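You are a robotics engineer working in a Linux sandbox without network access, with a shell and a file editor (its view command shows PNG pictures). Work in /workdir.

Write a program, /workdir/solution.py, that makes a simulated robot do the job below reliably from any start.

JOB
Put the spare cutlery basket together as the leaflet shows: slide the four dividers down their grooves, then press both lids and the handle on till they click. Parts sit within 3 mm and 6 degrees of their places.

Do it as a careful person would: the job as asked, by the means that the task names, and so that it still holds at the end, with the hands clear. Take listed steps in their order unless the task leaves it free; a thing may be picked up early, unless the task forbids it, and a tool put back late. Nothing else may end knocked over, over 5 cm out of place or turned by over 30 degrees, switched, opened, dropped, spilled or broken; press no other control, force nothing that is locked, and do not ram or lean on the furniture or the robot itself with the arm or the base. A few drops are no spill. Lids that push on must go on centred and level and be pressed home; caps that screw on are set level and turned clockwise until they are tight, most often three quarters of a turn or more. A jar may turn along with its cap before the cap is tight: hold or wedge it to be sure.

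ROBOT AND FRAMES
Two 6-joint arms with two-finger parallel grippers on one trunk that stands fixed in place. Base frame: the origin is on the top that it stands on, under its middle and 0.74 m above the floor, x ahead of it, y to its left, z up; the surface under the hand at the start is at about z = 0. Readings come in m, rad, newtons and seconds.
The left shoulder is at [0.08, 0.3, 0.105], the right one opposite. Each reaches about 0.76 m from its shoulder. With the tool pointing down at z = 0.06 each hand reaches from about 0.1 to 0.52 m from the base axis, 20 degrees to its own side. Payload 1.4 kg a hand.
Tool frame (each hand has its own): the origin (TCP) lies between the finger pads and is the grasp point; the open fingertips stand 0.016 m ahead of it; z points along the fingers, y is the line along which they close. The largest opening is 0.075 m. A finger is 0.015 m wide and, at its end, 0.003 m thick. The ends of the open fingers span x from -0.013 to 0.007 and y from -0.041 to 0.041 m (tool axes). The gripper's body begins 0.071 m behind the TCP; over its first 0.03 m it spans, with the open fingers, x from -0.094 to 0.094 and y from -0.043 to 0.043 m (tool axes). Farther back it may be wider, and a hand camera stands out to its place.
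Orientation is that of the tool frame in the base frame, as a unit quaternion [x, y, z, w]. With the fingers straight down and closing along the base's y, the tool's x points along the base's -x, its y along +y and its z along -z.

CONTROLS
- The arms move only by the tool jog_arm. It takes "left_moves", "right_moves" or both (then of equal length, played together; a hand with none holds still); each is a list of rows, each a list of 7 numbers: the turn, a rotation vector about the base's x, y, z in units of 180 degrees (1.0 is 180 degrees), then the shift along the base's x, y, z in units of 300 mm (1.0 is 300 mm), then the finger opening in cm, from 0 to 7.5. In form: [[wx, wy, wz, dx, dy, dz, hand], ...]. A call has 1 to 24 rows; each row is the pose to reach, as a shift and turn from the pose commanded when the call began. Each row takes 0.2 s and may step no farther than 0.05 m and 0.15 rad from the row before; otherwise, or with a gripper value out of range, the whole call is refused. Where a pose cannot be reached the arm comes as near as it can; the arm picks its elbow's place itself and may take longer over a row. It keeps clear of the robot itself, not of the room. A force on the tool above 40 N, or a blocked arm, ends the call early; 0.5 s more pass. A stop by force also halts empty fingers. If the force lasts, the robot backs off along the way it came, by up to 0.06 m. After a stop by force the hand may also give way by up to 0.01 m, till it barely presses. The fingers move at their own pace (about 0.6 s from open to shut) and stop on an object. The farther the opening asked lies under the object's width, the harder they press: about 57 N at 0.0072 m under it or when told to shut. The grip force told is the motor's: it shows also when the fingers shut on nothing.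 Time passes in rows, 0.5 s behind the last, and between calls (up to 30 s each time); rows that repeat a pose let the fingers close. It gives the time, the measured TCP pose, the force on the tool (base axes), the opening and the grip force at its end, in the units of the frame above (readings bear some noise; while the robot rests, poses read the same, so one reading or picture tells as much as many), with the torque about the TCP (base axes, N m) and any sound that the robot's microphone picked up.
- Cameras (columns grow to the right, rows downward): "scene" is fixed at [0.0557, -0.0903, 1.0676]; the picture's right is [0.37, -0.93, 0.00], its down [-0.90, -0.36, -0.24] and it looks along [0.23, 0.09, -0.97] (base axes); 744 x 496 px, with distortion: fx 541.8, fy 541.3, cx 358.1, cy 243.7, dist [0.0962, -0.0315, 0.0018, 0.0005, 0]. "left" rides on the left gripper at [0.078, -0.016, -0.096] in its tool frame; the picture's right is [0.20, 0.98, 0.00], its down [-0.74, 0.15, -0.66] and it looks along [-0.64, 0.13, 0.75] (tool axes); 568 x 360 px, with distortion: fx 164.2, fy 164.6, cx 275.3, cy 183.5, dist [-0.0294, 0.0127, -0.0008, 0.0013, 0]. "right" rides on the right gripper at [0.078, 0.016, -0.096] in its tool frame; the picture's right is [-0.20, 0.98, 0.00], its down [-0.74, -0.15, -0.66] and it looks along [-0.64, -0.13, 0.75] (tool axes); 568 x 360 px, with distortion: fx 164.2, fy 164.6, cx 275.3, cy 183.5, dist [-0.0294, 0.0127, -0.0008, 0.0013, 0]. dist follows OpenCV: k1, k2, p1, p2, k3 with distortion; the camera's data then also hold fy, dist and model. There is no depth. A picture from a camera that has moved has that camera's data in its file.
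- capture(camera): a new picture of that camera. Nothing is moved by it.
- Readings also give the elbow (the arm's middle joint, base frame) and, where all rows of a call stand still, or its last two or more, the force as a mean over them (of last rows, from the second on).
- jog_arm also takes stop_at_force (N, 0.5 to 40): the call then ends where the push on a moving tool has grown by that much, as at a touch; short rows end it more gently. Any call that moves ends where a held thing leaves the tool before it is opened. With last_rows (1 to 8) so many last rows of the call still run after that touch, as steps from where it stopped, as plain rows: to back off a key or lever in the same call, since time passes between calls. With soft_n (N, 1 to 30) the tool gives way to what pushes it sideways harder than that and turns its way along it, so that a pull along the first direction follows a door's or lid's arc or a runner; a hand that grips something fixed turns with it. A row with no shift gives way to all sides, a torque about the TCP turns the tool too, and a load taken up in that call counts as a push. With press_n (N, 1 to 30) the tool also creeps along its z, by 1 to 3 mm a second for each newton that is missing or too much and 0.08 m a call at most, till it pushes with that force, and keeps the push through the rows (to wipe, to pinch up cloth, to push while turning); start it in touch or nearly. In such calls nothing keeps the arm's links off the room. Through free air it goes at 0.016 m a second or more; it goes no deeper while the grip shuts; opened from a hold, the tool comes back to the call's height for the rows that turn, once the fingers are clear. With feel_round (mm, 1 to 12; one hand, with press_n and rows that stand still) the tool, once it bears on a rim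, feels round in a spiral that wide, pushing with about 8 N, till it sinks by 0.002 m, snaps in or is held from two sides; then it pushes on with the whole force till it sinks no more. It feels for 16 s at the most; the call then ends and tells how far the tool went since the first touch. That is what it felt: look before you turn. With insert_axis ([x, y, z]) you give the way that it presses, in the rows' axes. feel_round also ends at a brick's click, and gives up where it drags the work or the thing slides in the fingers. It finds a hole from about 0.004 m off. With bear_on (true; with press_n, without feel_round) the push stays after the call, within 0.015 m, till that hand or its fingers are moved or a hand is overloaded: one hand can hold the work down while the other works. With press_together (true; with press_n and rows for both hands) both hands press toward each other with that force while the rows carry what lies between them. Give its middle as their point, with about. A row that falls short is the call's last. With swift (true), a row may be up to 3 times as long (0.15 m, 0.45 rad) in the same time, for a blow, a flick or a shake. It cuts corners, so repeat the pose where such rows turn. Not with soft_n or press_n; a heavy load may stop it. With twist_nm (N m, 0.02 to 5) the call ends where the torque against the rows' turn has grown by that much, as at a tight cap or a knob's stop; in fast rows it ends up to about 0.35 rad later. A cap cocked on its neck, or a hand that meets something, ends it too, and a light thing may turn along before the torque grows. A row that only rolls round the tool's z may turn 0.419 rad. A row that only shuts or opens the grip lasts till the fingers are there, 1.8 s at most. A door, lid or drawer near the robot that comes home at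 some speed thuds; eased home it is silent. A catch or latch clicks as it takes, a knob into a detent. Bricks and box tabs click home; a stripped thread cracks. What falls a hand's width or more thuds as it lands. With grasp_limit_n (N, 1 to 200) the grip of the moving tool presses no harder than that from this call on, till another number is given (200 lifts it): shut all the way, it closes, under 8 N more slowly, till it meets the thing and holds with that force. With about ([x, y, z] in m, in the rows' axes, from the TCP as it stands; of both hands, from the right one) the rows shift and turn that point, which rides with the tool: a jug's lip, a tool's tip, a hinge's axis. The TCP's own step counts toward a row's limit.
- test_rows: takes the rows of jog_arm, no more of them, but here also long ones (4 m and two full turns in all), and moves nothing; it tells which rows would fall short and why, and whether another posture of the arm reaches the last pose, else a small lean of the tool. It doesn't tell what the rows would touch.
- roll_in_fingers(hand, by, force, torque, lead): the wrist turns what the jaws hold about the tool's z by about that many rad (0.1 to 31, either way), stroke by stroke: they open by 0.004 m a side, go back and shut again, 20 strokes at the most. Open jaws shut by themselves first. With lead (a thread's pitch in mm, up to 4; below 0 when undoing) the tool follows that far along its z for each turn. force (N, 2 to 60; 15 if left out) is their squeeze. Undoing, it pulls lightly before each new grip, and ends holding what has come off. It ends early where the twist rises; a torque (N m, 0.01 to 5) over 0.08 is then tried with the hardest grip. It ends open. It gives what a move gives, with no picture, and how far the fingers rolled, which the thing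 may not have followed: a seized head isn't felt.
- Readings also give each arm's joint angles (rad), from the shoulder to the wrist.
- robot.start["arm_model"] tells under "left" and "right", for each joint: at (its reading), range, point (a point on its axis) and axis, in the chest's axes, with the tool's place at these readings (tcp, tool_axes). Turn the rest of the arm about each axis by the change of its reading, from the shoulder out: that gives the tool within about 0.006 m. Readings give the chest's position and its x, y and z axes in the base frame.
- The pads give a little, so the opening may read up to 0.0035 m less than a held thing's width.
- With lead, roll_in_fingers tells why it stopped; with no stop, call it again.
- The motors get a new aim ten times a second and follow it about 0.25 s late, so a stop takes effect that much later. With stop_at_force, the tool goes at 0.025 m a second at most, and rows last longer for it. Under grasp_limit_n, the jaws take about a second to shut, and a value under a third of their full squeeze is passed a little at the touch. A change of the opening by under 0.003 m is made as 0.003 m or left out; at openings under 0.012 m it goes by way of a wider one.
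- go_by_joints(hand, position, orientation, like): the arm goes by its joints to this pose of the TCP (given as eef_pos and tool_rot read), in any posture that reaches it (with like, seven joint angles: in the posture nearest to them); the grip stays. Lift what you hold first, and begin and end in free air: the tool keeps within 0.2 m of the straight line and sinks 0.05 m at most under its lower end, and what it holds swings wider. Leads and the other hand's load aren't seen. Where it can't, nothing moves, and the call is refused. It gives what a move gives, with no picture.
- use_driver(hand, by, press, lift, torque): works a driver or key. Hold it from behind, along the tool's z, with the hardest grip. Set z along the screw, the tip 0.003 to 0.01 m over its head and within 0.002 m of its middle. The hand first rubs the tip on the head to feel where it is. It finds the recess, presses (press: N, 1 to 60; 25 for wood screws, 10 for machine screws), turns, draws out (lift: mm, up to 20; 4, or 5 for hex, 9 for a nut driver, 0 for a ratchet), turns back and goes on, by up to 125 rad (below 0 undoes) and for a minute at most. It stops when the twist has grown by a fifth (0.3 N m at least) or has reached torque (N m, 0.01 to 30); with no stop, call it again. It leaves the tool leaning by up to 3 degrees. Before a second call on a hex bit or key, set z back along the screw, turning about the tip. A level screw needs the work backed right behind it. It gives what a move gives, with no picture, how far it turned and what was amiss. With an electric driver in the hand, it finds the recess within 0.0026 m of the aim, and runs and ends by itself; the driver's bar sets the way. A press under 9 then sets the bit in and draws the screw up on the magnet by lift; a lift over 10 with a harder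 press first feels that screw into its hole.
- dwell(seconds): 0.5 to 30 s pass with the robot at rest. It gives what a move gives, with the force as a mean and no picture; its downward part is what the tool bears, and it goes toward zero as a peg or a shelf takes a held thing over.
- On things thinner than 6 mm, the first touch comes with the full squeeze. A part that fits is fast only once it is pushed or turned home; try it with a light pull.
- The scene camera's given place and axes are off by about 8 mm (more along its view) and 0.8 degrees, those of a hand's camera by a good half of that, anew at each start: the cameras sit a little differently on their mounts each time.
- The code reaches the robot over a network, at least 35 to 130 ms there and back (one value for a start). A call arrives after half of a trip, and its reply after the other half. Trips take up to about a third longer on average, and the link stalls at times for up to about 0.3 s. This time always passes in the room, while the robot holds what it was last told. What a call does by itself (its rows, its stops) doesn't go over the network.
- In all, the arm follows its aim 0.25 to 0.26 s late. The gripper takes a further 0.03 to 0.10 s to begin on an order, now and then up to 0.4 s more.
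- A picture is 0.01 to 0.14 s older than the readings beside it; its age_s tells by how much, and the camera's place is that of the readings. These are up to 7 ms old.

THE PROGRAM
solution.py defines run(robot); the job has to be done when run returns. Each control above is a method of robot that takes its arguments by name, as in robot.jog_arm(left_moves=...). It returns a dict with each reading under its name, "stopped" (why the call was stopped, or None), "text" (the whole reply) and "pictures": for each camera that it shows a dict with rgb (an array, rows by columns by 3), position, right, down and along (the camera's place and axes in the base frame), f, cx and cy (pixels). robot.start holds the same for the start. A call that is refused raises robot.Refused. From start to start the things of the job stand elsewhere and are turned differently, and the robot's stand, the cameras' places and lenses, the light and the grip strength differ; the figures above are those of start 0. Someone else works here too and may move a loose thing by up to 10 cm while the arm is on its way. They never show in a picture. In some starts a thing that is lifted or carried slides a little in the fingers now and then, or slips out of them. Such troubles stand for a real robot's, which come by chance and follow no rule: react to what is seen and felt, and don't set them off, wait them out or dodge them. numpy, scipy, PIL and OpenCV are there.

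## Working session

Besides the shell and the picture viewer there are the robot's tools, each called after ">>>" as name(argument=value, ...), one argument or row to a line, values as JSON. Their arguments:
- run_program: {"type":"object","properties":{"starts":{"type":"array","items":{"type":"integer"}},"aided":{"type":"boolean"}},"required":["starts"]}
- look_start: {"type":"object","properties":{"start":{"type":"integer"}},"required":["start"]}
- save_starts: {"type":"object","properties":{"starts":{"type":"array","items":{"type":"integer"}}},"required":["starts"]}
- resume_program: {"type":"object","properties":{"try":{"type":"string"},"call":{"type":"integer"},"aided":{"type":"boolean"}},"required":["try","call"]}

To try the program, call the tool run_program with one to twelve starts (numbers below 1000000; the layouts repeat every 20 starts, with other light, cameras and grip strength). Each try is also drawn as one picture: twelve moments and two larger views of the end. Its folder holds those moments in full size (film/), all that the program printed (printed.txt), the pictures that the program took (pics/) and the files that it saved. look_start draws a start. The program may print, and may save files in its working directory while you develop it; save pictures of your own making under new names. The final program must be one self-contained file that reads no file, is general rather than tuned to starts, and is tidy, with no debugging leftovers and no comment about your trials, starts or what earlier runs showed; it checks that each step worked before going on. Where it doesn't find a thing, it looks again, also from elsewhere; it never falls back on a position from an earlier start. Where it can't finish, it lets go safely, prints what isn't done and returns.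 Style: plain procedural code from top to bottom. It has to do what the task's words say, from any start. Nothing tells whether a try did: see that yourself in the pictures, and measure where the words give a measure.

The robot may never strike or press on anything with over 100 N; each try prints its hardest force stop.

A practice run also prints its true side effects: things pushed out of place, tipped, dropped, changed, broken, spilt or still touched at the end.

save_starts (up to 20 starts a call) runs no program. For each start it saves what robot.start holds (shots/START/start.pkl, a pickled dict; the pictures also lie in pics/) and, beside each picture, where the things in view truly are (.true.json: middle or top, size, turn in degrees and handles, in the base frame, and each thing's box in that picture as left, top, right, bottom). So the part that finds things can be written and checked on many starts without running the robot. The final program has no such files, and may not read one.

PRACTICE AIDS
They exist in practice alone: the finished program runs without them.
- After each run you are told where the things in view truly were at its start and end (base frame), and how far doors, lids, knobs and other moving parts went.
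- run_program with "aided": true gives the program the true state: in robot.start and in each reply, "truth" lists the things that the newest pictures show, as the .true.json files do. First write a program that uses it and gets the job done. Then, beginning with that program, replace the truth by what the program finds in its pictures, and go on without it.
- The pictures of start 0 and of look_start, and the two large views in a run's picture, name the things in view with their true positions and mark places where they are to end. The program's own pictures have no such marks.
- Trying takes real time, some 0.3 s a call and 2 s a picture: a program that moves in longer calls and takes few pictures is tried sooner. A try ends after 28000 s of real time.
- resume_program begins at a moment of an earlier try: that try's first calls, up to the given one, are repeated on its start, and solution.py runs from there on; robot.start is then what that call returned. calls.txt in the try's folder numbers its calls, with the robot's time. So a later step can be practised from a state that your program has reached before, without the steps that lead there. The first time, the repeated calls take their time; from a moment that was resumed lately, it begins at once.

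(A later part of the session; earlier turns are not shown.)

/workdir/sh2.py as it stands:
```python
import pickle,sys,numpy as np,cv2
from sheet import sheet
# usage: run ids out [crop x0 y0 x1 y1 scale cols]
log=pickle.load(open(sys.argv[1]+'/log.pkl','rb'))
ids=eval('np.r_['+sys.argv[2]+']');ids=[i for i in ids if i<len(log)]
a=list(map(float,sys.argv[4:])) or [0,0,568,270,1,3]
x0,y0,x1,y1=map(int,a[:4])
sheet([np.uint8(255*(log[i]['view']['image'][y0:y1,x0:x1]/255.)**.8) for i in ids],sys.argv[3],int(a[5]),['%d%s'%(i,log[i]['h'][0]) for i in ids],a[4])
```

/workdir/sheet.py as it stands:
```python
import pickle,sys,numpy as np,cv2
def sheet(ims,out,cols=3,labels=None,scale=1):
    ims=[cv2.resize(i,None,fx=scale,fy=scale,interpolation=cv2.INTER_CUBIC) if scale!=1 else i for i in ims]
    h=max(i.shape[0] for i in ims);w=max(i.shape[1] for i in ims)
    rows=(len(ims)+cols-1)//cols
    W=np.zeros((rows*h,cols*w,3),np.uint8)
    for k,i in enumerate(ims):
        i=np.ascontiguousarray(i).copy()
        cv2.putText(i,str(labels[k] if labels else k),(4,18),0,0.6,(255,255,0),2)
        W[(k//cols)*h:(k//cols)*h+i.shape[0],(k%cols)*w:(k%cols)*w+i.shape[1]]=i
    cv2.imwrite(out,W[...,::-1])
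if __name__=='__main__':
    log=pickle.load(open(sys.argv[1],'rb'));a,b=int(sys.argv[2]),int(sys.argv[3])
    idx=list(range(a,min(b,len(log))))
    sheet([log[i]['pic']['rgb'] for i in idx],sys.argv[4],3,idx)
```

>>> run_program(
  starts=[4],
)

```text
start 4: the program ran to its end; ended at 190 s after 100 calls; force stops 0; side effects: none; picture: runs/008_start4/film.png
truly, at the start (base frame, m): basket divider middle [0.293, 0.185, 0.061], turned -90.0 degrees; basket divider middle [0.293, 0.24, 0.061], turned -90.0 degrees; basket divider middle [0.293, 0.295, 0.061], turned -90.0 degrees; basket divider middle [0.293, 0.35, 0.061], turned -90.0 degrees; grid lid middle [0.278, -0.295, 0.035], turned -90.0 degrees; grid lid middle [0.368, -0.295, 0.035], turned -90.0 degrees; bow handle middle [0.388, 0.225, 0.073], turned -90.0 degrees; basket kit board middle [0.313, -0.015, 0.022], turned -90.0 degrees; basket shell middle [0.243, -0.015, 0.067], turned -90.0 degrees; basket leaflet middle [0.595, -0.005, 0.133], turned -90.0 degrees
truly, at the end (base frame, m): basket divider middle [0.293, 0.185, 0.061], turned -90.0 degrees; basket divider middle [0.293, 0.24, 0.061], turned -90.0 degrees; basket divider middle [0.293, 0.295, 0.061], turned -90.0 degrees; basket divider middle [0.293, 0.35, 0.061], turned -90.0 degrees; grid lid middle [0.231, -0.138, 0.118], turned -89.0 degrees; grid lid middle [0.368, -0.295, 0.035], turned -90.0 degrees; bow handle middle [0.244, -0.011, 0.158], turned -90.0 degrees; basket shell middle [0.243, -0.015, 0.067], turned -90.0 degrees; basket kit board middle [0.313, -0.015, 0.022], turned -90.0 degrees; basket leaflet middle [0.595, -0.005, 0.133], turned -90.0 degrees
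2.2  0.8  2.2 -0.2 -0.3  0.3] F [1.1, -1.7, 1.9] gap 0.0178 59.2  
  look 40 left 1.1s jump [-0.1 -0.6  0.1  0.   0.  -0.1] s:0.52 b:0.62 l1:0.57 l2:0.85 h:0.79 ('handle', array([ 1.6, -0.3, 94.5,  0.2, -0.2,  0.5]))
  look 41 right 1.4s jump [ 0.  -0.  -0.1 -0.   0.  -0. ] s:0.59 b:0.70 d1:0.46 l1:0.39 l2:0.76 h:0.64 ('handle', array([ 1.5,  0.2, 94. ,  0.2, -0.3,  0.2]))
  l t160 [  0.3  30.2 195. ] lag [ 0.3  1.8  5.5 -0.2 -0.6  0.4] F [0.7, 0.4, 3.2] gap 0.0178 59.0  
  l t161 [ -0.2  31.1 192.5] lag [-0.2  2.7 10.  -1.1 -0.9  0.3] F [0.6, 0.9, 5.6] gap 0.0178 58.8  
  look 42 left 2.8s jump [0. 0. 0. 0. 0. 0.] None ('handle', array([ 0.8,  0. , 91.1, -1. , -0.9,  0.1]))
  look 43 right 1.3s jump [-0.   0.1 -0.   0.   0.  -0. ] s:0.55 b:0.70 d1:0.48 l1:0.40 l2:0.76 h:0.77 ('handle', array([-1.6, -2.3, 89.7, -2.6, -0.8, -1. ]))
  l t167 [ -2.1  30.7 188.4] lag [-2.1  2.4 16.  -2.1 -0.9 -0.1] F [-0.3, 2.9, 7.2] gap 0.0178 58.9  
  l t168 [ -2.9  31.3 186.4] lag [-2.9  3.  24.  -2.6 -0.9 -0. ] F [0.2, 3.1, 11.3] gap 0.0178 59.1  
  look 44 left 3.2s jump [0. 0. 0. 0. 0. 0.] None ('handle', array([-2.4, -2.6, 85.6, -4.1, -1. , -0.8]))
  look 45 right 1.4s jump [-0.   0.1 -0.   0.   0.   0. ] s:0.55 b:0.70 d1:0.50 l1:0.40 l2:0.76 h:0.80 ('handle', array([-2.9, -4. , 86.4, -4.2, -0.8, -1. ]))
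  l t175 [ -3.4  31.  186.1] lag [-3.4  2.7 34.  -4.1 -1.7  0.1] F [-0.6, 2.3, 16.0] gap 0.0178 59.2  
  l t176 [ -4.2  30.6 184.5] lag [-4.2  2.4 42.5 -5.3 -2.2  0.2] F [-2.0, 4.6, 18.7] gap 0.0178 59.4  
  l t178 [ -3.8  29.7 181.4] lag [-3.8  1.4 49.5 -6.1 -2.5  0.4] F [-2.3, 7.2, 21.9] gap 0.0178 59.7  
  l t180 [ -4.5  30.4 178.8] lag [-4.5  2.2 56.9 -6.8 -2.6  0.5] F [-3.1, 10.4, 25.3] gap 0.0178 59.1  
  look 46 left 1.8s jump [0. 0. 0. 0. 0. 0.] None ('handle', array([ -0.6, -10.8,  80.8,  -8.2,  -2.5,  -0.3]))
  look 47 right 1.4s jump [-0.   0.1 -0.   0.   0.   0. ] s:0.57 b:0.71 d1:0.48 l1:0.40 l2:0.75 h:0.67 ('handle', array([ -6.9, -10.9,  82.1,  -6.9,  -0.2,  -1.4]))
  l t185 [ -4.9  30.3 187.6] lag [-4.9  1.9 19.3 -3.4  0.1 -0.1] F [-2.7, 7.4, 4.2] gap 0.0178 58.9  
  l t186 [ -1.2  29.7 173.4] lag [-1.2  1.3  4.7 -1.   0.6  0.2] F [0.2, 0.4, 1.3] gap 0.0448 0.2  
  l t188 [ -0.9  29.8 212.5] lag [ 0.3  0.1 -0.9 -0.3  0.1 -0.1] F [-1.2, 0.0, -2.3] gap 0.0448 0.0  
  look 48 left 1.8s jump [0. 0. 0. 0. 0. 0.] None
  look 49 right 1.4s jump [-0.  0. -0.  0.  0. -0.] s:0.57 b:0.71 d1:0.63 l1:0.39 l2:0.74 h:0.59
real time 223.12048029899597 cpu 108.505344184
```

```bash
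cd /workdir && cut -c1-230 runs/008_start4/printed.txt | grep -v '^left\|^right\|^chest' | head -125; python3 sh2.py runs/008_start4 2:26 v/a.png
```

```text
  l t5 [ 19.9 201.2 208.2] lag [-0.1  1.2  0.2 -0.1 -0.1  0.4] F [-1.4, 1.4, -1.7] gap 0.0751 0.0  
  r t10 [  20.9 -200.7  207.1] lag [ 0.9 -0.7 -0.9 -0.2  0.5 -0.4] F [0.9, -0.1, -0.8] gap 0.0751 0.1  
kit True [242.9 -21.4  22.    0.    0.    1. ]
  look 1 right 2.3s jump [ 3.6 -2.4 -3.4 -1.3 -1.4  1.3] s:0.77 b:0.77 d4:0.80 l1:0.79 l2:0.86 h:0.93
  r t32 [  34.5 -278.5  102.2] lag [-0.9  0.9  1.8  0.  -0.  -0.1] F [0.8, 1.0, 1.3] gap 0.0302 0.0  
  look 2 right 2.6s jump [-0.5 -3.6  0.9  0.6  0.2 -0.5] s:0.83 b:0.66 l1:0.79 l2:0.85
  r t36 [  36.8 -279.7   51.2] lag [ 2.1  0.5  0.6 -0.2 -0.2  0.1] F [-0.7, -0.1, 0.1] gap 0.0302 0.1  
  look 3 right 2.7s jump [ 0.3 -0.7 -0.7 -0.   0.1  0. ] s:0.72 b:0.74 l1:0.84 l2:0.83
  r t41 [  37.1 -280.3   32.4] lag [ 2.   0.3  1.6 -0.2 -0.4  0.1] F [1.1, 0.8, 1.1] gap 0.0302 0.0  
  look 4 right 1.5s jump [ 0.2 -0.1 -0.2 -0.3  0.  -0.1] s:0.82 b:0.67 l1:0.85 l2:0.82
[-0.8 -1.5 -1.6  0.6  0.3 -0.2]
  r t44 [  36.7 -280.3   31.4] lag [ 1.5  0.5  0.4 -0.2  0.1 -0. ] F [-1.1, 0.4, 0.8] gap 0.0049 58.9  
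4.8999999999999995
  look 5 right 1.5s jump [ 0.2 -0.3 -0.3 -0.   0.   0.1] s:0.81 b:0.69 l1:0.84 l2:0.82 ('lid 1', array([  36.3, -280.2,    0.6,    0.8,    0.6,    0.5]))
  r t48 [  36.3 -280.   136.6] lag [-0.3  0.3  0.2  0.   0.1 -0.1] F [-1.9, -0.4, -1.3] gap 0.0049 58.5  
  look 6 right 2.4s jump [0.2 0.1 0.3 0.  0.1 0.3] s:0.80 b:0.75 l1:0.85 l2:0.84 ('lid 1', array([  35.7, -279.4,  105.4,    1.1,    0.4,    0.2]))
  r t52 [  37.8 -130.5  144.7] lag [-2.2 -0.8 -1.2 -0.   0.4  0. ] F [-1.6, -1.3, -1.8] gap 0.0049 58.9  
  look 7 right 2.6s jump [0.5 5.3 0.5 0.  0.2 0.3] s:0.77 b:0.76 l1:0.83 l2:0.87 ('lid 1', array([  31.7, -130.7,  113.3,   -0.2,    0.5,   -0.1]))
  l t59 [125.8 -27.1 177.8] lag [ 1.7 43.7 92.5  1.7 -0.3 -0.1] F [-1.0, 1.1, 0.1] gap 0.0751 0.0  t: 58.6
  look 8 left 1.8s jump [ 2.6 -1.   3.6  0.4  0.5  0.1] s:0.77 b:0.80 l1:0.41 l2:0.87 ('lid 1', array([  31.7, -130.7,  113.3,   -0.2,    0.5,   -0.1]))
  l t62 [130.7 -71.1  96.3] lag [ 0.7 -1.1  1.3 -0.3  0.1  0.1] F [-1.9, 3.6, -1.4] gap 0.0751 0.1  
  look 9 left 2.0s jump [ 0.9  0.3  1.  -0.2  0.   0. ] s:0.63 b:0.58 l1:0.28 l2:0.89 ('lid 1', array([  31.8, -130.7,  113.3,   -0.2,    0.4,   -0.1]))
  l t66 [131.6 -65.7 135.5] lag [ 139.2 -196.6  -13.7  -17.2   -4.5  -14.3] F [-8.0, 5.8, -5.7] gap 0.0748 0.1  t: 65.7
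  r t67 [  18.9 -102.2  142.7] lag [  47.3 -103.6    2.8   -0.7    1.1    0. ] F [-1.4, -2.5, -2.1] gap 0.0049 58.9  t: 66.7
  look 10 right 1.5s jump [-0.2  0.2  0.4  0.1  0.1  0. ] s:0.73 b:0.81 l1:0.83 l2:0.81 ('lid 1', array([  17.4, -102. ,  111.8,   -0.2,    0.6,   -0. ]))
  look 11 left 1.8s jump [ 0.2 -0.3 -0.2  0.1  0.2 -0.1] s:0.69 b:0.74 l1:0.43 l2:0.87 ('lid 1', array([  17.4, -102. ,  111.8,   -0.2,    0.6,   -0. ]))
  r t71 [  18.7 -101.8  142.4] lag [  46.7 -103.2   14.7   -0.4    1.1    0.1] F [-1.0, -1.8, -1.1] gap 0.0049 58.6  t: 71.1
  look 12 right 1.6s jump [-0.1  0.   0.1  0.   0.  -0. ] s:0.74 b:0.82 l1:0.83 l2:0.81 ('lid 1', array([  17.5, -101.8,  111.8,   -0.2,    0.5,    0. ]))
  look 13 left 1.0s jump [-0.   0.1 -0.1  0.   0.  -0. ] s:0.71 b:0.74 l1:0.40 l2:0.87 ('lid 1', array([  17.5, -101.8,  111.8,   -0.2,    0.5,    0. ]))
  r t75 [  18.7 -101.6  142.4] lag [  46.5 -103.    18.7   -0.5    1.     0.1] F [-0.3, -0.5, -1.5] gap 0.0049 58.6  t: 74.8
  look 14 right 1.7s jump [-0. -0.  0. -0.  0. -0.] s:0.75 b:0.82 l1:0.83 l2:0.80 ('lid 1', array([  17.5, -101.6,  111.9,   -0.2,    0.5,    0. ]))
  look 15 left 0.9s jump [-0.  -0.2  0.1  0.   0.   0. ] s:0.73 b:0.74 l1:0.40 l2:0.88 ('lid 1', array([  17.5, -101.6,  111.9,   -0.2,    0.5,    0. ]))
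  r t78 [  18.8 -101.5  142.4] lag [  46.7 -102.9   20.7   -0.5    1.     0.1] F [-1.1, -1.6, -1.1] gap 0.0049 59.1  t: 78.4
  look 16 right 1.4s jump [-0. -0.  0. -0. -0. -0.] s:0.75 b:0.82 l1:0.83 l2:0.80 ('lid 1', array([  17.6, -101.6,  111.9,   -0.2,    0.5,    0.1]))
  look 17 left 0.8s jump [-0.  0.  0.  0.  0.  0.] s:0.73 b:0.74 l1:0.39 l2:0.88 ('lid 1', array([  17.6, -101.6,  111.9,   -0.2,    0.5,    0.1]))
  r t82 [  18.8 -101.4  142.5] lag [  46.7 -102.8   24.8   -0.4    0.9    0.1] F [-0.1, -1.4, -1.2] gap 0.0049 59.2  t: 81.8
  r t83 [  18.8 -101.4  142.5] lag [  46.7 -102.8   28.8   -0.4    0.9    0.1] F [-0.2, -1.2, -0.4] gap 0.0049 58.8  t: 82.6
  r t84 [  18.9 -101.4  142.5] lag [  46.8 -102.8   32.8   -0.4    0.9    0.1] F [-0.6, -1.6, -1.5] gap 0.0049 58.8  t: 83.5
  look 18 right 1.5s jump [-0.  0.  0. -0. -0. -0.] s:0.75 b:0.82 l1:0.83 l2:0.81 ('lid 1', array([  17.7, -101.4,  112. ,   -0.2,    0.5,    0.1]))
  look 19 left 0.6s jump [-0.  0.  0.  0.  0.  0.] s:0.73 b:0.75 l1:0.37 l2:0.89 ('lid 1', array([  17.7, -101.4,  112. ,   -0.2,    0.5,    0.1]))
t: 83.5
  r t87 [  18.9 -101.2  142.6] lag [  46.8 -102.8   42.9   -0.4    0.9    0.1] F [-0.1, -1.6, -1.2] gap 0.0049 58.8  t: 86.7
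  r t88 [  18.9 -101.2  142.6] lag [  46.8 -102.8   52.9   -0.4    0.9    0.1] F [-0.6, -1.8, 0.0] gap 0.0049 58.6  t: 87.5
  look 20 right 1.3s jump [-0. -0.  0. -0.  0. -0.] s:0.76 b:0.82 l1:0.83 l2:0.81 ('lid 1', array([  17.7, -101.3,  112. ,   -0.2,    0.5,    0.1]))
  look 21 left 0.8s jump [-0.   0.   0.1  0.   0.  -0. ] s:0.75 b:0.76 l1:0.37 l2:0.89 ('lid 1', array([  17.7, -101.3,  112. ,   -0.2,    0.5,    0.1]))
t: 87.5
  r t91 [  18.9 -101.2  142.6] lag [  46.9 -102.8   62.9   -0.4    0.9    0.2] F [-0.3, -1.1, -0.7] gap 0.0049 59.5  t: 90.6
  r t91 [  18.9 -101.2  142.6] lag [  46.9 -102.8   72.9   -0.4    0.9    0.2] F [-0.7, -1.5, -1.6] gap 0.0049 58.8  t: 91.4
  r t92 [  18.9 -101.2  142.6] lag [  46.9 -102.7   83.    -0.4    0.9    0.2] F [-1.0, -1.4, 0.2] gap 0.0049 58.4  t: 92.2
  look 22 right 1.5s jump [-0. -0.  0. -0.  0. -0.] s:0.76 b:0.82 l1:0.83 l2:0.80 ('lid 1', array([  17.7, -101.3,  112.1,   -0.2,    0.5,    0.1]))
  look 23 left 0.8s jump [ 0.  0.  0.  0.  0. -0.] s:0.75 b:0.77 l1:0.37 l2:0.90 ('lid 1', array([  17.7, -101.3,  112.1,   -0.2,    0.5,    0.1]))
t: 92.2
  r t96 [  18.9 -101.   142.8] lag [  46.9 -102.5   29.8   -0.4    0.9    0.2] F [-1.2, 0.2, -0.9] gap 0.0049 58.8  t: 95.6
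  r t97 [  19.1 -100.3  142.7] lag [ 0.2  0.7 -0.1 -0.1 -0.3  0.1] F [0.2, -1.0, -1.2] gap 0.03 0.1  
  r t98 [  19.1 -100.3  142.7] lag [ -0.   -0.  -39.8  -0.   -0.    0. ] F [-0.9, -0.9, 0.1] gap 0.03 0.0  t: 97.8
  look 24 right 1.6s jump [ 0.2 -0.1 -0.1 -0.1  0.  -0. ] s:0.72 b:0.77 d4:0.76 l1:0.36 l2:0.77
  look 25 left 2.3s jump [0. 0. 0. 0. 0. 0.] None
  r t104 [   1.2 -200.   170.6] lag [ 1.2  0.   0.6  0.  -0.4 -0.4] F [1.4, 0.9, 0.8] gap 0.03 0.0  
  l t108 [113.2 242.8 170. ] lag [-33.1 -30.1  19.6  -1.5   0.3  -0.9] F [-0.7, 0.3, -0.9] gap 0.0451 0.0  t: 108.0
  look 26 left 1.7s jump [-3.   1.2 -4.2 -0.7 -0.7  0.1] s:0.71 b:0.81 d3:0.91 d4:0.89 l2:0.87 h:0.89
  l t113 [146.5 269.1 104.1] lag [ 0.4 -2.5  3.5 -0.6 -0.2 -0.3] F [0.2, -1.1, 1.6] gap 0.0451 0.1  
  look 27 left 2.3s jump [ 0.4  1.6  1.1  0.4 -0.3 -0.2] s:0.73 b:0.76 d2:0.76 d3:0.87 d4:0.92 l2:0.79 h:0.88
[-4.   1.1 -0.6  0.1 -1.   0.3]
  l t116 [147.6 269.9 101.6] lag [-0.1 -1.6  2.2 -0.3 -0.  -0.2] F [-1.4, -0.6, 1.1] gap 0.0178 59.5  
17.8
  look 28 left 1.3s jump [ 0.3 -0.  -0.2 -0.1  0.  -0. ] s:0.76 b:0.76 d2:0.75 d3:0.87 d4:0.90 l1:0.36 h:0.87 ('handle', array([146.4, 242.8,   0.3,   1. ,   0.1,   0.1]))
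  l t119 [145.8 269.9 133.2] lag [-1.1  0.4  1.2 -0.1  0.1 -0. ] F [-3.1, 0.4, -1.3] gap 0.0178 59.2  
  look 29 left 2.1s jump [ 0.  -0.1 -0.2 -0.1  0.   0. ] s:0.71 b:0.80 d2:0.78 d3:0.89 d4:0.92 l1:0.24 h:0.87 ('handle', array([145. , 242.8,  30.8,   1.1,  -0.1,  -0.1]))
  l t126 [ 31.5  29.2 213. ] lag [ 1.4  0.6 -1.4  0.3  0.5  0. ] F [2.1, -2.1, 2.1] gap 0.0178 59.0  
  look 30 left 1.3s jump [0. 0. 0. 0. 0. 0.] None ('handle', array([ 29.6,   0.4, 110.9,   0.3,   0.5,  -0.1]))
  r t130 [ -37.5 -131.3  125.8] lag [ 2.5 -1.4  0.7  0.2  0.2  0.1] F [1.6, -0.1, 1.4] gap 0.03 0.1  
  look 31 right 1.9s jump [ 0.3 -0.3 -3.1 -0.2 -0.1 -0.5] s:0.61 b:0.60 l1:0.21 l2:0.83 h:0.94 ('handle', array([ 26.4,   0.4, 108.6,   0.3,   0.8,  -0.2]))
  r t134 [-47.6 -70.8 133.5] lag [ 2.4 -0.8 -1.5 -0.1  0.  -0.5] F [1.2, -0.5, 1.3] gap 0.03 0.0  
  look 32 right 2.4s jump [0. 0. 0. 0. 0. 0.] None ('handle', array([ 26.4,   0.4, 108.6,   0.3,   0.8,  -0.2]))
  r t138 [ -38.3 -130.4  132.8] lag [ 1.7 -0.4 -2.2 -0.  -0.   0.1] F [-1.1, -0.5, -0.9] gap 0.03 0.0  
  look 33 right 2.3s jump [-0.7  1.   2.6  0.3 -0.4 -0.1] s:0.56 b:0.65 d1:0.59 d2:0.57 l1:0.44 l2:0.72 h:0.91 ('handle', array([ 26.3,   0.4, 108.5,   0.3,   0.9,  -0.3]))
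  l t142 [  7.8  30.3 205.9] lag [ 7.5  2.4 -1.6  0.7 -0.3  0.9] F [2.8, -1.6, 0.8] gap 0.0178 58.6  
  look 34 left 1.6s jump [0. 0. 0. 0. 0. 0.] None ('handle', array([  7.6,   2.9, 103.8,   0.8,  -0.2,   0.7]))
  look 35 right 1.5s jump [ 0.1  0.1  0.1 -0.   0.1  0. ] s:0.53 b:0.66 d1:0.55 l1:0.39 l2:0.69 h:0.87 ('handle', array([ 10.1,   5.2, 103.2,   1. ,  -1. ,   1.2]))
  l t147 [  4.6  30.3 198.1] lag [ 3.4  2.3 -1.5  0.5  0.2  0.4] F [2.1, -2.8, 0.6] gap 0.0178 59.1  
  look 36 left 2.0s jump [0. 0. 0. 0. 0. 0.] None ('handle', array([ 2.1,  2.6, 95.8,  0.6,  0.3,  0.3]))
  look 37 right 1.1s jump [ 0.   0.1 -0.   0.   0.  -0. ] s:0.51 b:0.66 d1:0.58 l1:0.40 l2:0.74 h:0.78 ('handle', array([ 0.9,  1.6, 95.5,  0.7,  0.3, -0. ]))
  l t151 [  3.5  29.3 195.9] lag [2.1 1.1 0.4 0.  0.2 0. ] F [1.0, -1.2, 2.0] gap 0.0178 58.9  
  look 38 left 1.7s jump [-3.2 -1.3 -2.6 -0.7  0.5 -0.4] s:0.52 b:0.62 l1:0.56 l2:0.83 h:0.78 ('handle', array([ 2. ,  0.5, 97.4,  1. , -0.1,  1. ]))
  look 39 right 1.1s jump [ 0.2  0.  -0.2 -0.   0.  -0. ] s:0.58 b:0.69 d1:0.55 l1:0.39 l2:0.73 h:0.70 ('handle', array([ 2.2,  1. , 96.7,  1.1, -0.2,  0.7]))
  l t156 [  2.2  29.  196.7] lag [ 2.2  0.8  2.2 -0.2 -0.3  0.3] F [1.1, -1.7, 1.9] gap 0.0178 59.2  
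  look 40 left 1.1s jump [-0.1 -0.6  0.1  0.   0.  -0.1] s:0.52 b:0.62 l1:0.57 l2:0.85 h:0.79 ('handle', array([ 1.6, -0.3, 94.5,  0.2, -0.2,  0.5]))
  look 41 right 1.4s jump [ 0.  -0.  -0.1 -0.   0.  -0. ] s:0.59 b:0.70 d1:0.46 l1:0.39 l2:0.76 h:0.64 ('handle', array([ 1.5,  0.2, 94. ,  0.2, -0.3,  0.2]))
  l t160 [  0.3  30.2 195. ] lag [ 0.3  1.8  5.5 -0.2 -0.6  0.4] F [0.7, 0.4, 3.2] gap 0.0178 59.0  
  l t161 [ -0.2  31.1 192.5] lag [-0.2  2.7 10.  -1.1 -0.9  0.3] F [0.6, 0.9, 5.6] gap 0.0178 58.8  
  look 42 left 2.8s jump [0. 0. 0. 0. 0. 0.] None ('handle', array([ 0.8,  0. , 91.1, -1. , -0.9,  0.1]))
  look 43 right 1.3s jump [-0.   0.1 -0.   0.   0.  -0. ] s:0.55 b:0.70 d1:0.48 l1:0.40 l2:0.76 h:0.77 ('handle', array([-1.6, -2.3, 89.7, -2.6, -0.8, -1. ]))
  l t167 [ -2.1  30.7 188.4] lag [-2.1  2.4 16.  -2.1 -0.9 -0.1] F [-0.3, 2.9, 7.2] gap 0.0178 58.9  
  l t168 [ -2.9  31.3 186.4] lag [-2.9  3.  24.  -2.6 -0.9 -0. ] F [0.2, 3.1, 11.3] gap 0.0178 59.1  
  look 44 left 3.2s jump [0. 0. 0. 0. 0. 0.] None ('handle', array([-2.4, -2.6, 85.6, -4.1, -1. , -0.8]))
  look 45 right 1.4s jump [-0.   0.1 -0.   0.   0.   0. ] s:0.55 b:0.70 d1:0.50 l1:0.40 l2:0.76 h:0.80 ('handle', array([-2.9, -4. , 86.4, -4.2, -0.8, -1. ]))
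  l t175 [ -3.4  31.  186.1] lag [-3.4  2.7 34.  -4.1 -1.7  0.1] F [-0.6, 2.3, 16.0] gap 0.0178 59.2  
  l t176 [ -4.2  30.6 184.5] lag [-4.2  2.4 42.5 -5.3 -2.2  0.2] F [-2.0, 4.6, 18.7] gap 0.0178 59.4  
  l t178 [ -3.8  29.7 181.4] lag [-3.8  1.4 49.5 -6.1 -2.5  0.4] F [-2.3, 7.2, 21.9] gap 0.0178 59.7  
  l t180 [ -4.5  30.4 178.8] lag [-4.5  2.2 56.9 -6.8 -2.6  0.5] F [-3.1, 10.4, 25.3] gap 0.0178 59.1  
  look 46 left 1.8s jump [0. 0. 0. 0. 0. 0.] None ('handle', array([ -0.6, -10.8,  80.8,  -8.2,  -2.5,  -0.3]))
  look 47 right 1.4s jump [-0.   0.1 -0.   0.   0.   0. ] s:0.57 b:0.71 d1:0.48 l1:0.40 l2:0.75 h:0.67 ('handle', array([ -6.9, -10.9,  82.1,  -6.9,  -0.2,  -1.4]))
  l t185 [ -4.9  30.3 187.6] lag [-4.9  1.9 19.3 -3.4  0.1 -0.1] F [-2.7, 7.4, 4.2] gap 0.0178 58.9  
  l t186 [ -1.2  29.7 173.4] lag [-1.2  1.3  4.7 -1.   0.6  0.2] F [0.2, 0.4, 1.3] gap 0.0448 0.2  
  l t188 [ -0.9  29.8 212.5] lag [ 0.3  0.1 -0.9 -0.3  0.1 -0.1] F [-1.2, 0.0, -2.3] gap 0.0448 0.0  
  look 48 left 1.8s jump [0. 0. 0. 0. 0. 0.] None
  look 49 right 1.4s jump [-0.  0. -0.  0.  0. -0.] s:0.57 b:0.71 d1:0.63 l1:0.39 l2:0.74 h:0.59
real time 223.12048029899597 cpu 108.505344184
```

View /workdir/v/a.png

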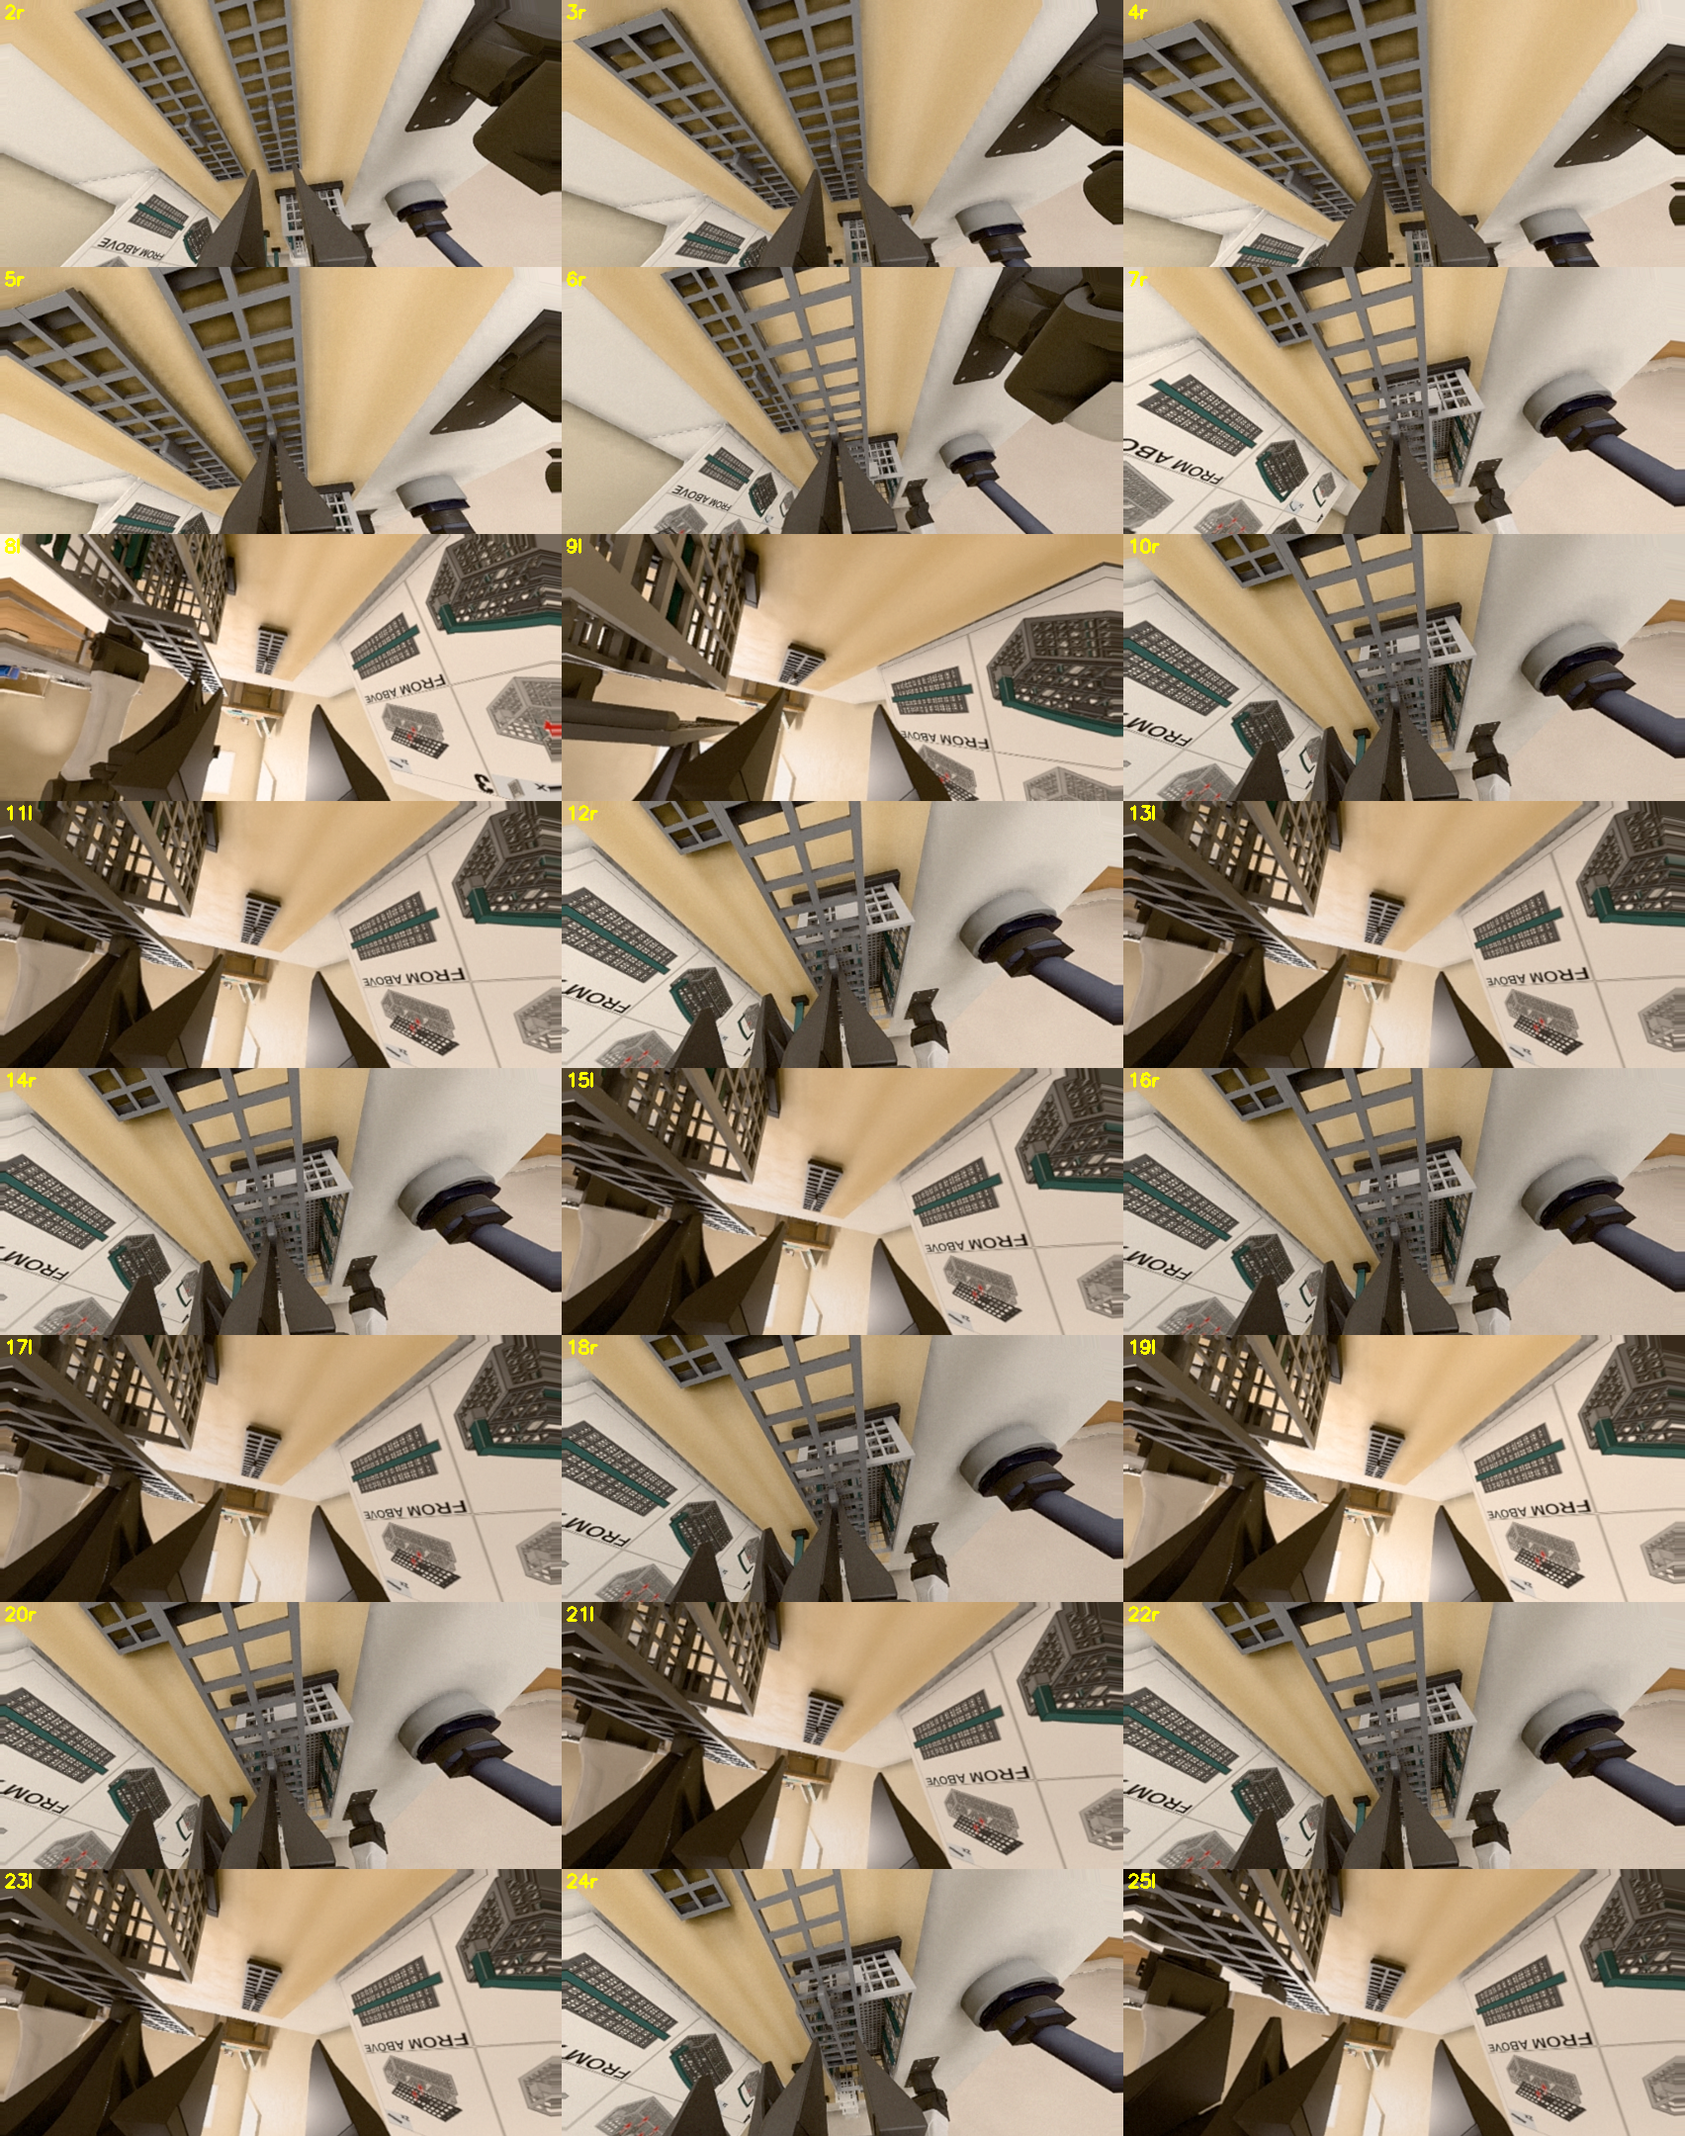

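```bash
cd /workdir && grep -i 'reach\|stopped\|sound\|click' runs/008_start4/printed.txt | cut -c1-330 | awk 'NR<=4 || NR>17'; python3 - <<'E'
import pickle,numpy as np,cv2
from sheet import sheet
log=pickle.load(open('runs/008_start4/log.pkl','rb'))
def c(i,x0,y0,x1,y1,k): return cv2.resize(np.uint8(255*(log[i]['view']['image'][y0:y1,x0:x1]/255.)**.6),None,fx=k,fy=k,interpolation=cv2.INTER_CUBIC)
sheet([c(8,0,40,240,180,3.5),c(9,0,110,240,250,3.5)]+[c(i,0,0,568,280,1.48) for i in(28,30,31,32,37,41,45,49)],'v/a.png',2,[8,9,28,30,31,32,37,41,45,49])
E
```

```text
left hand out of reach, approached as far as the arm can: row 14 (row 14: the arm would meet the other arm; short by 0.019 m and 0.017 rad)
left hand out of reach, approached as far as the arm can: row 3 (row 3: the arm would meet the other arm; short by 0.004 m and 0.017 rad)
right hand out of reach, approached as far as the arm can: row 2 (row 2: the arm would meet the other arm; short by 0.016 m and 0.0 rad)
right hand out of reach, approached as far as the arm can: row 1 (row 1: the arm would meet the other arm; short by 0.022 m and 0.0 rad)
right hand out of reach, approached as far as the arm can: row 1 (row 1: the arm would meet the other arm; short by 0.01 m and 0.0 rad)
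right hand out of reach, approached as far as the arm can: row 1 (row 1: the arm would meet the other arm; short by 0.02 m and 0.0 rad)
left hand out of reach, approached as far as the arm can: row 17 (row 17: joint 4 at its end (1 is at the shoulder); short by 0.013 m and 0.0 rad)
```

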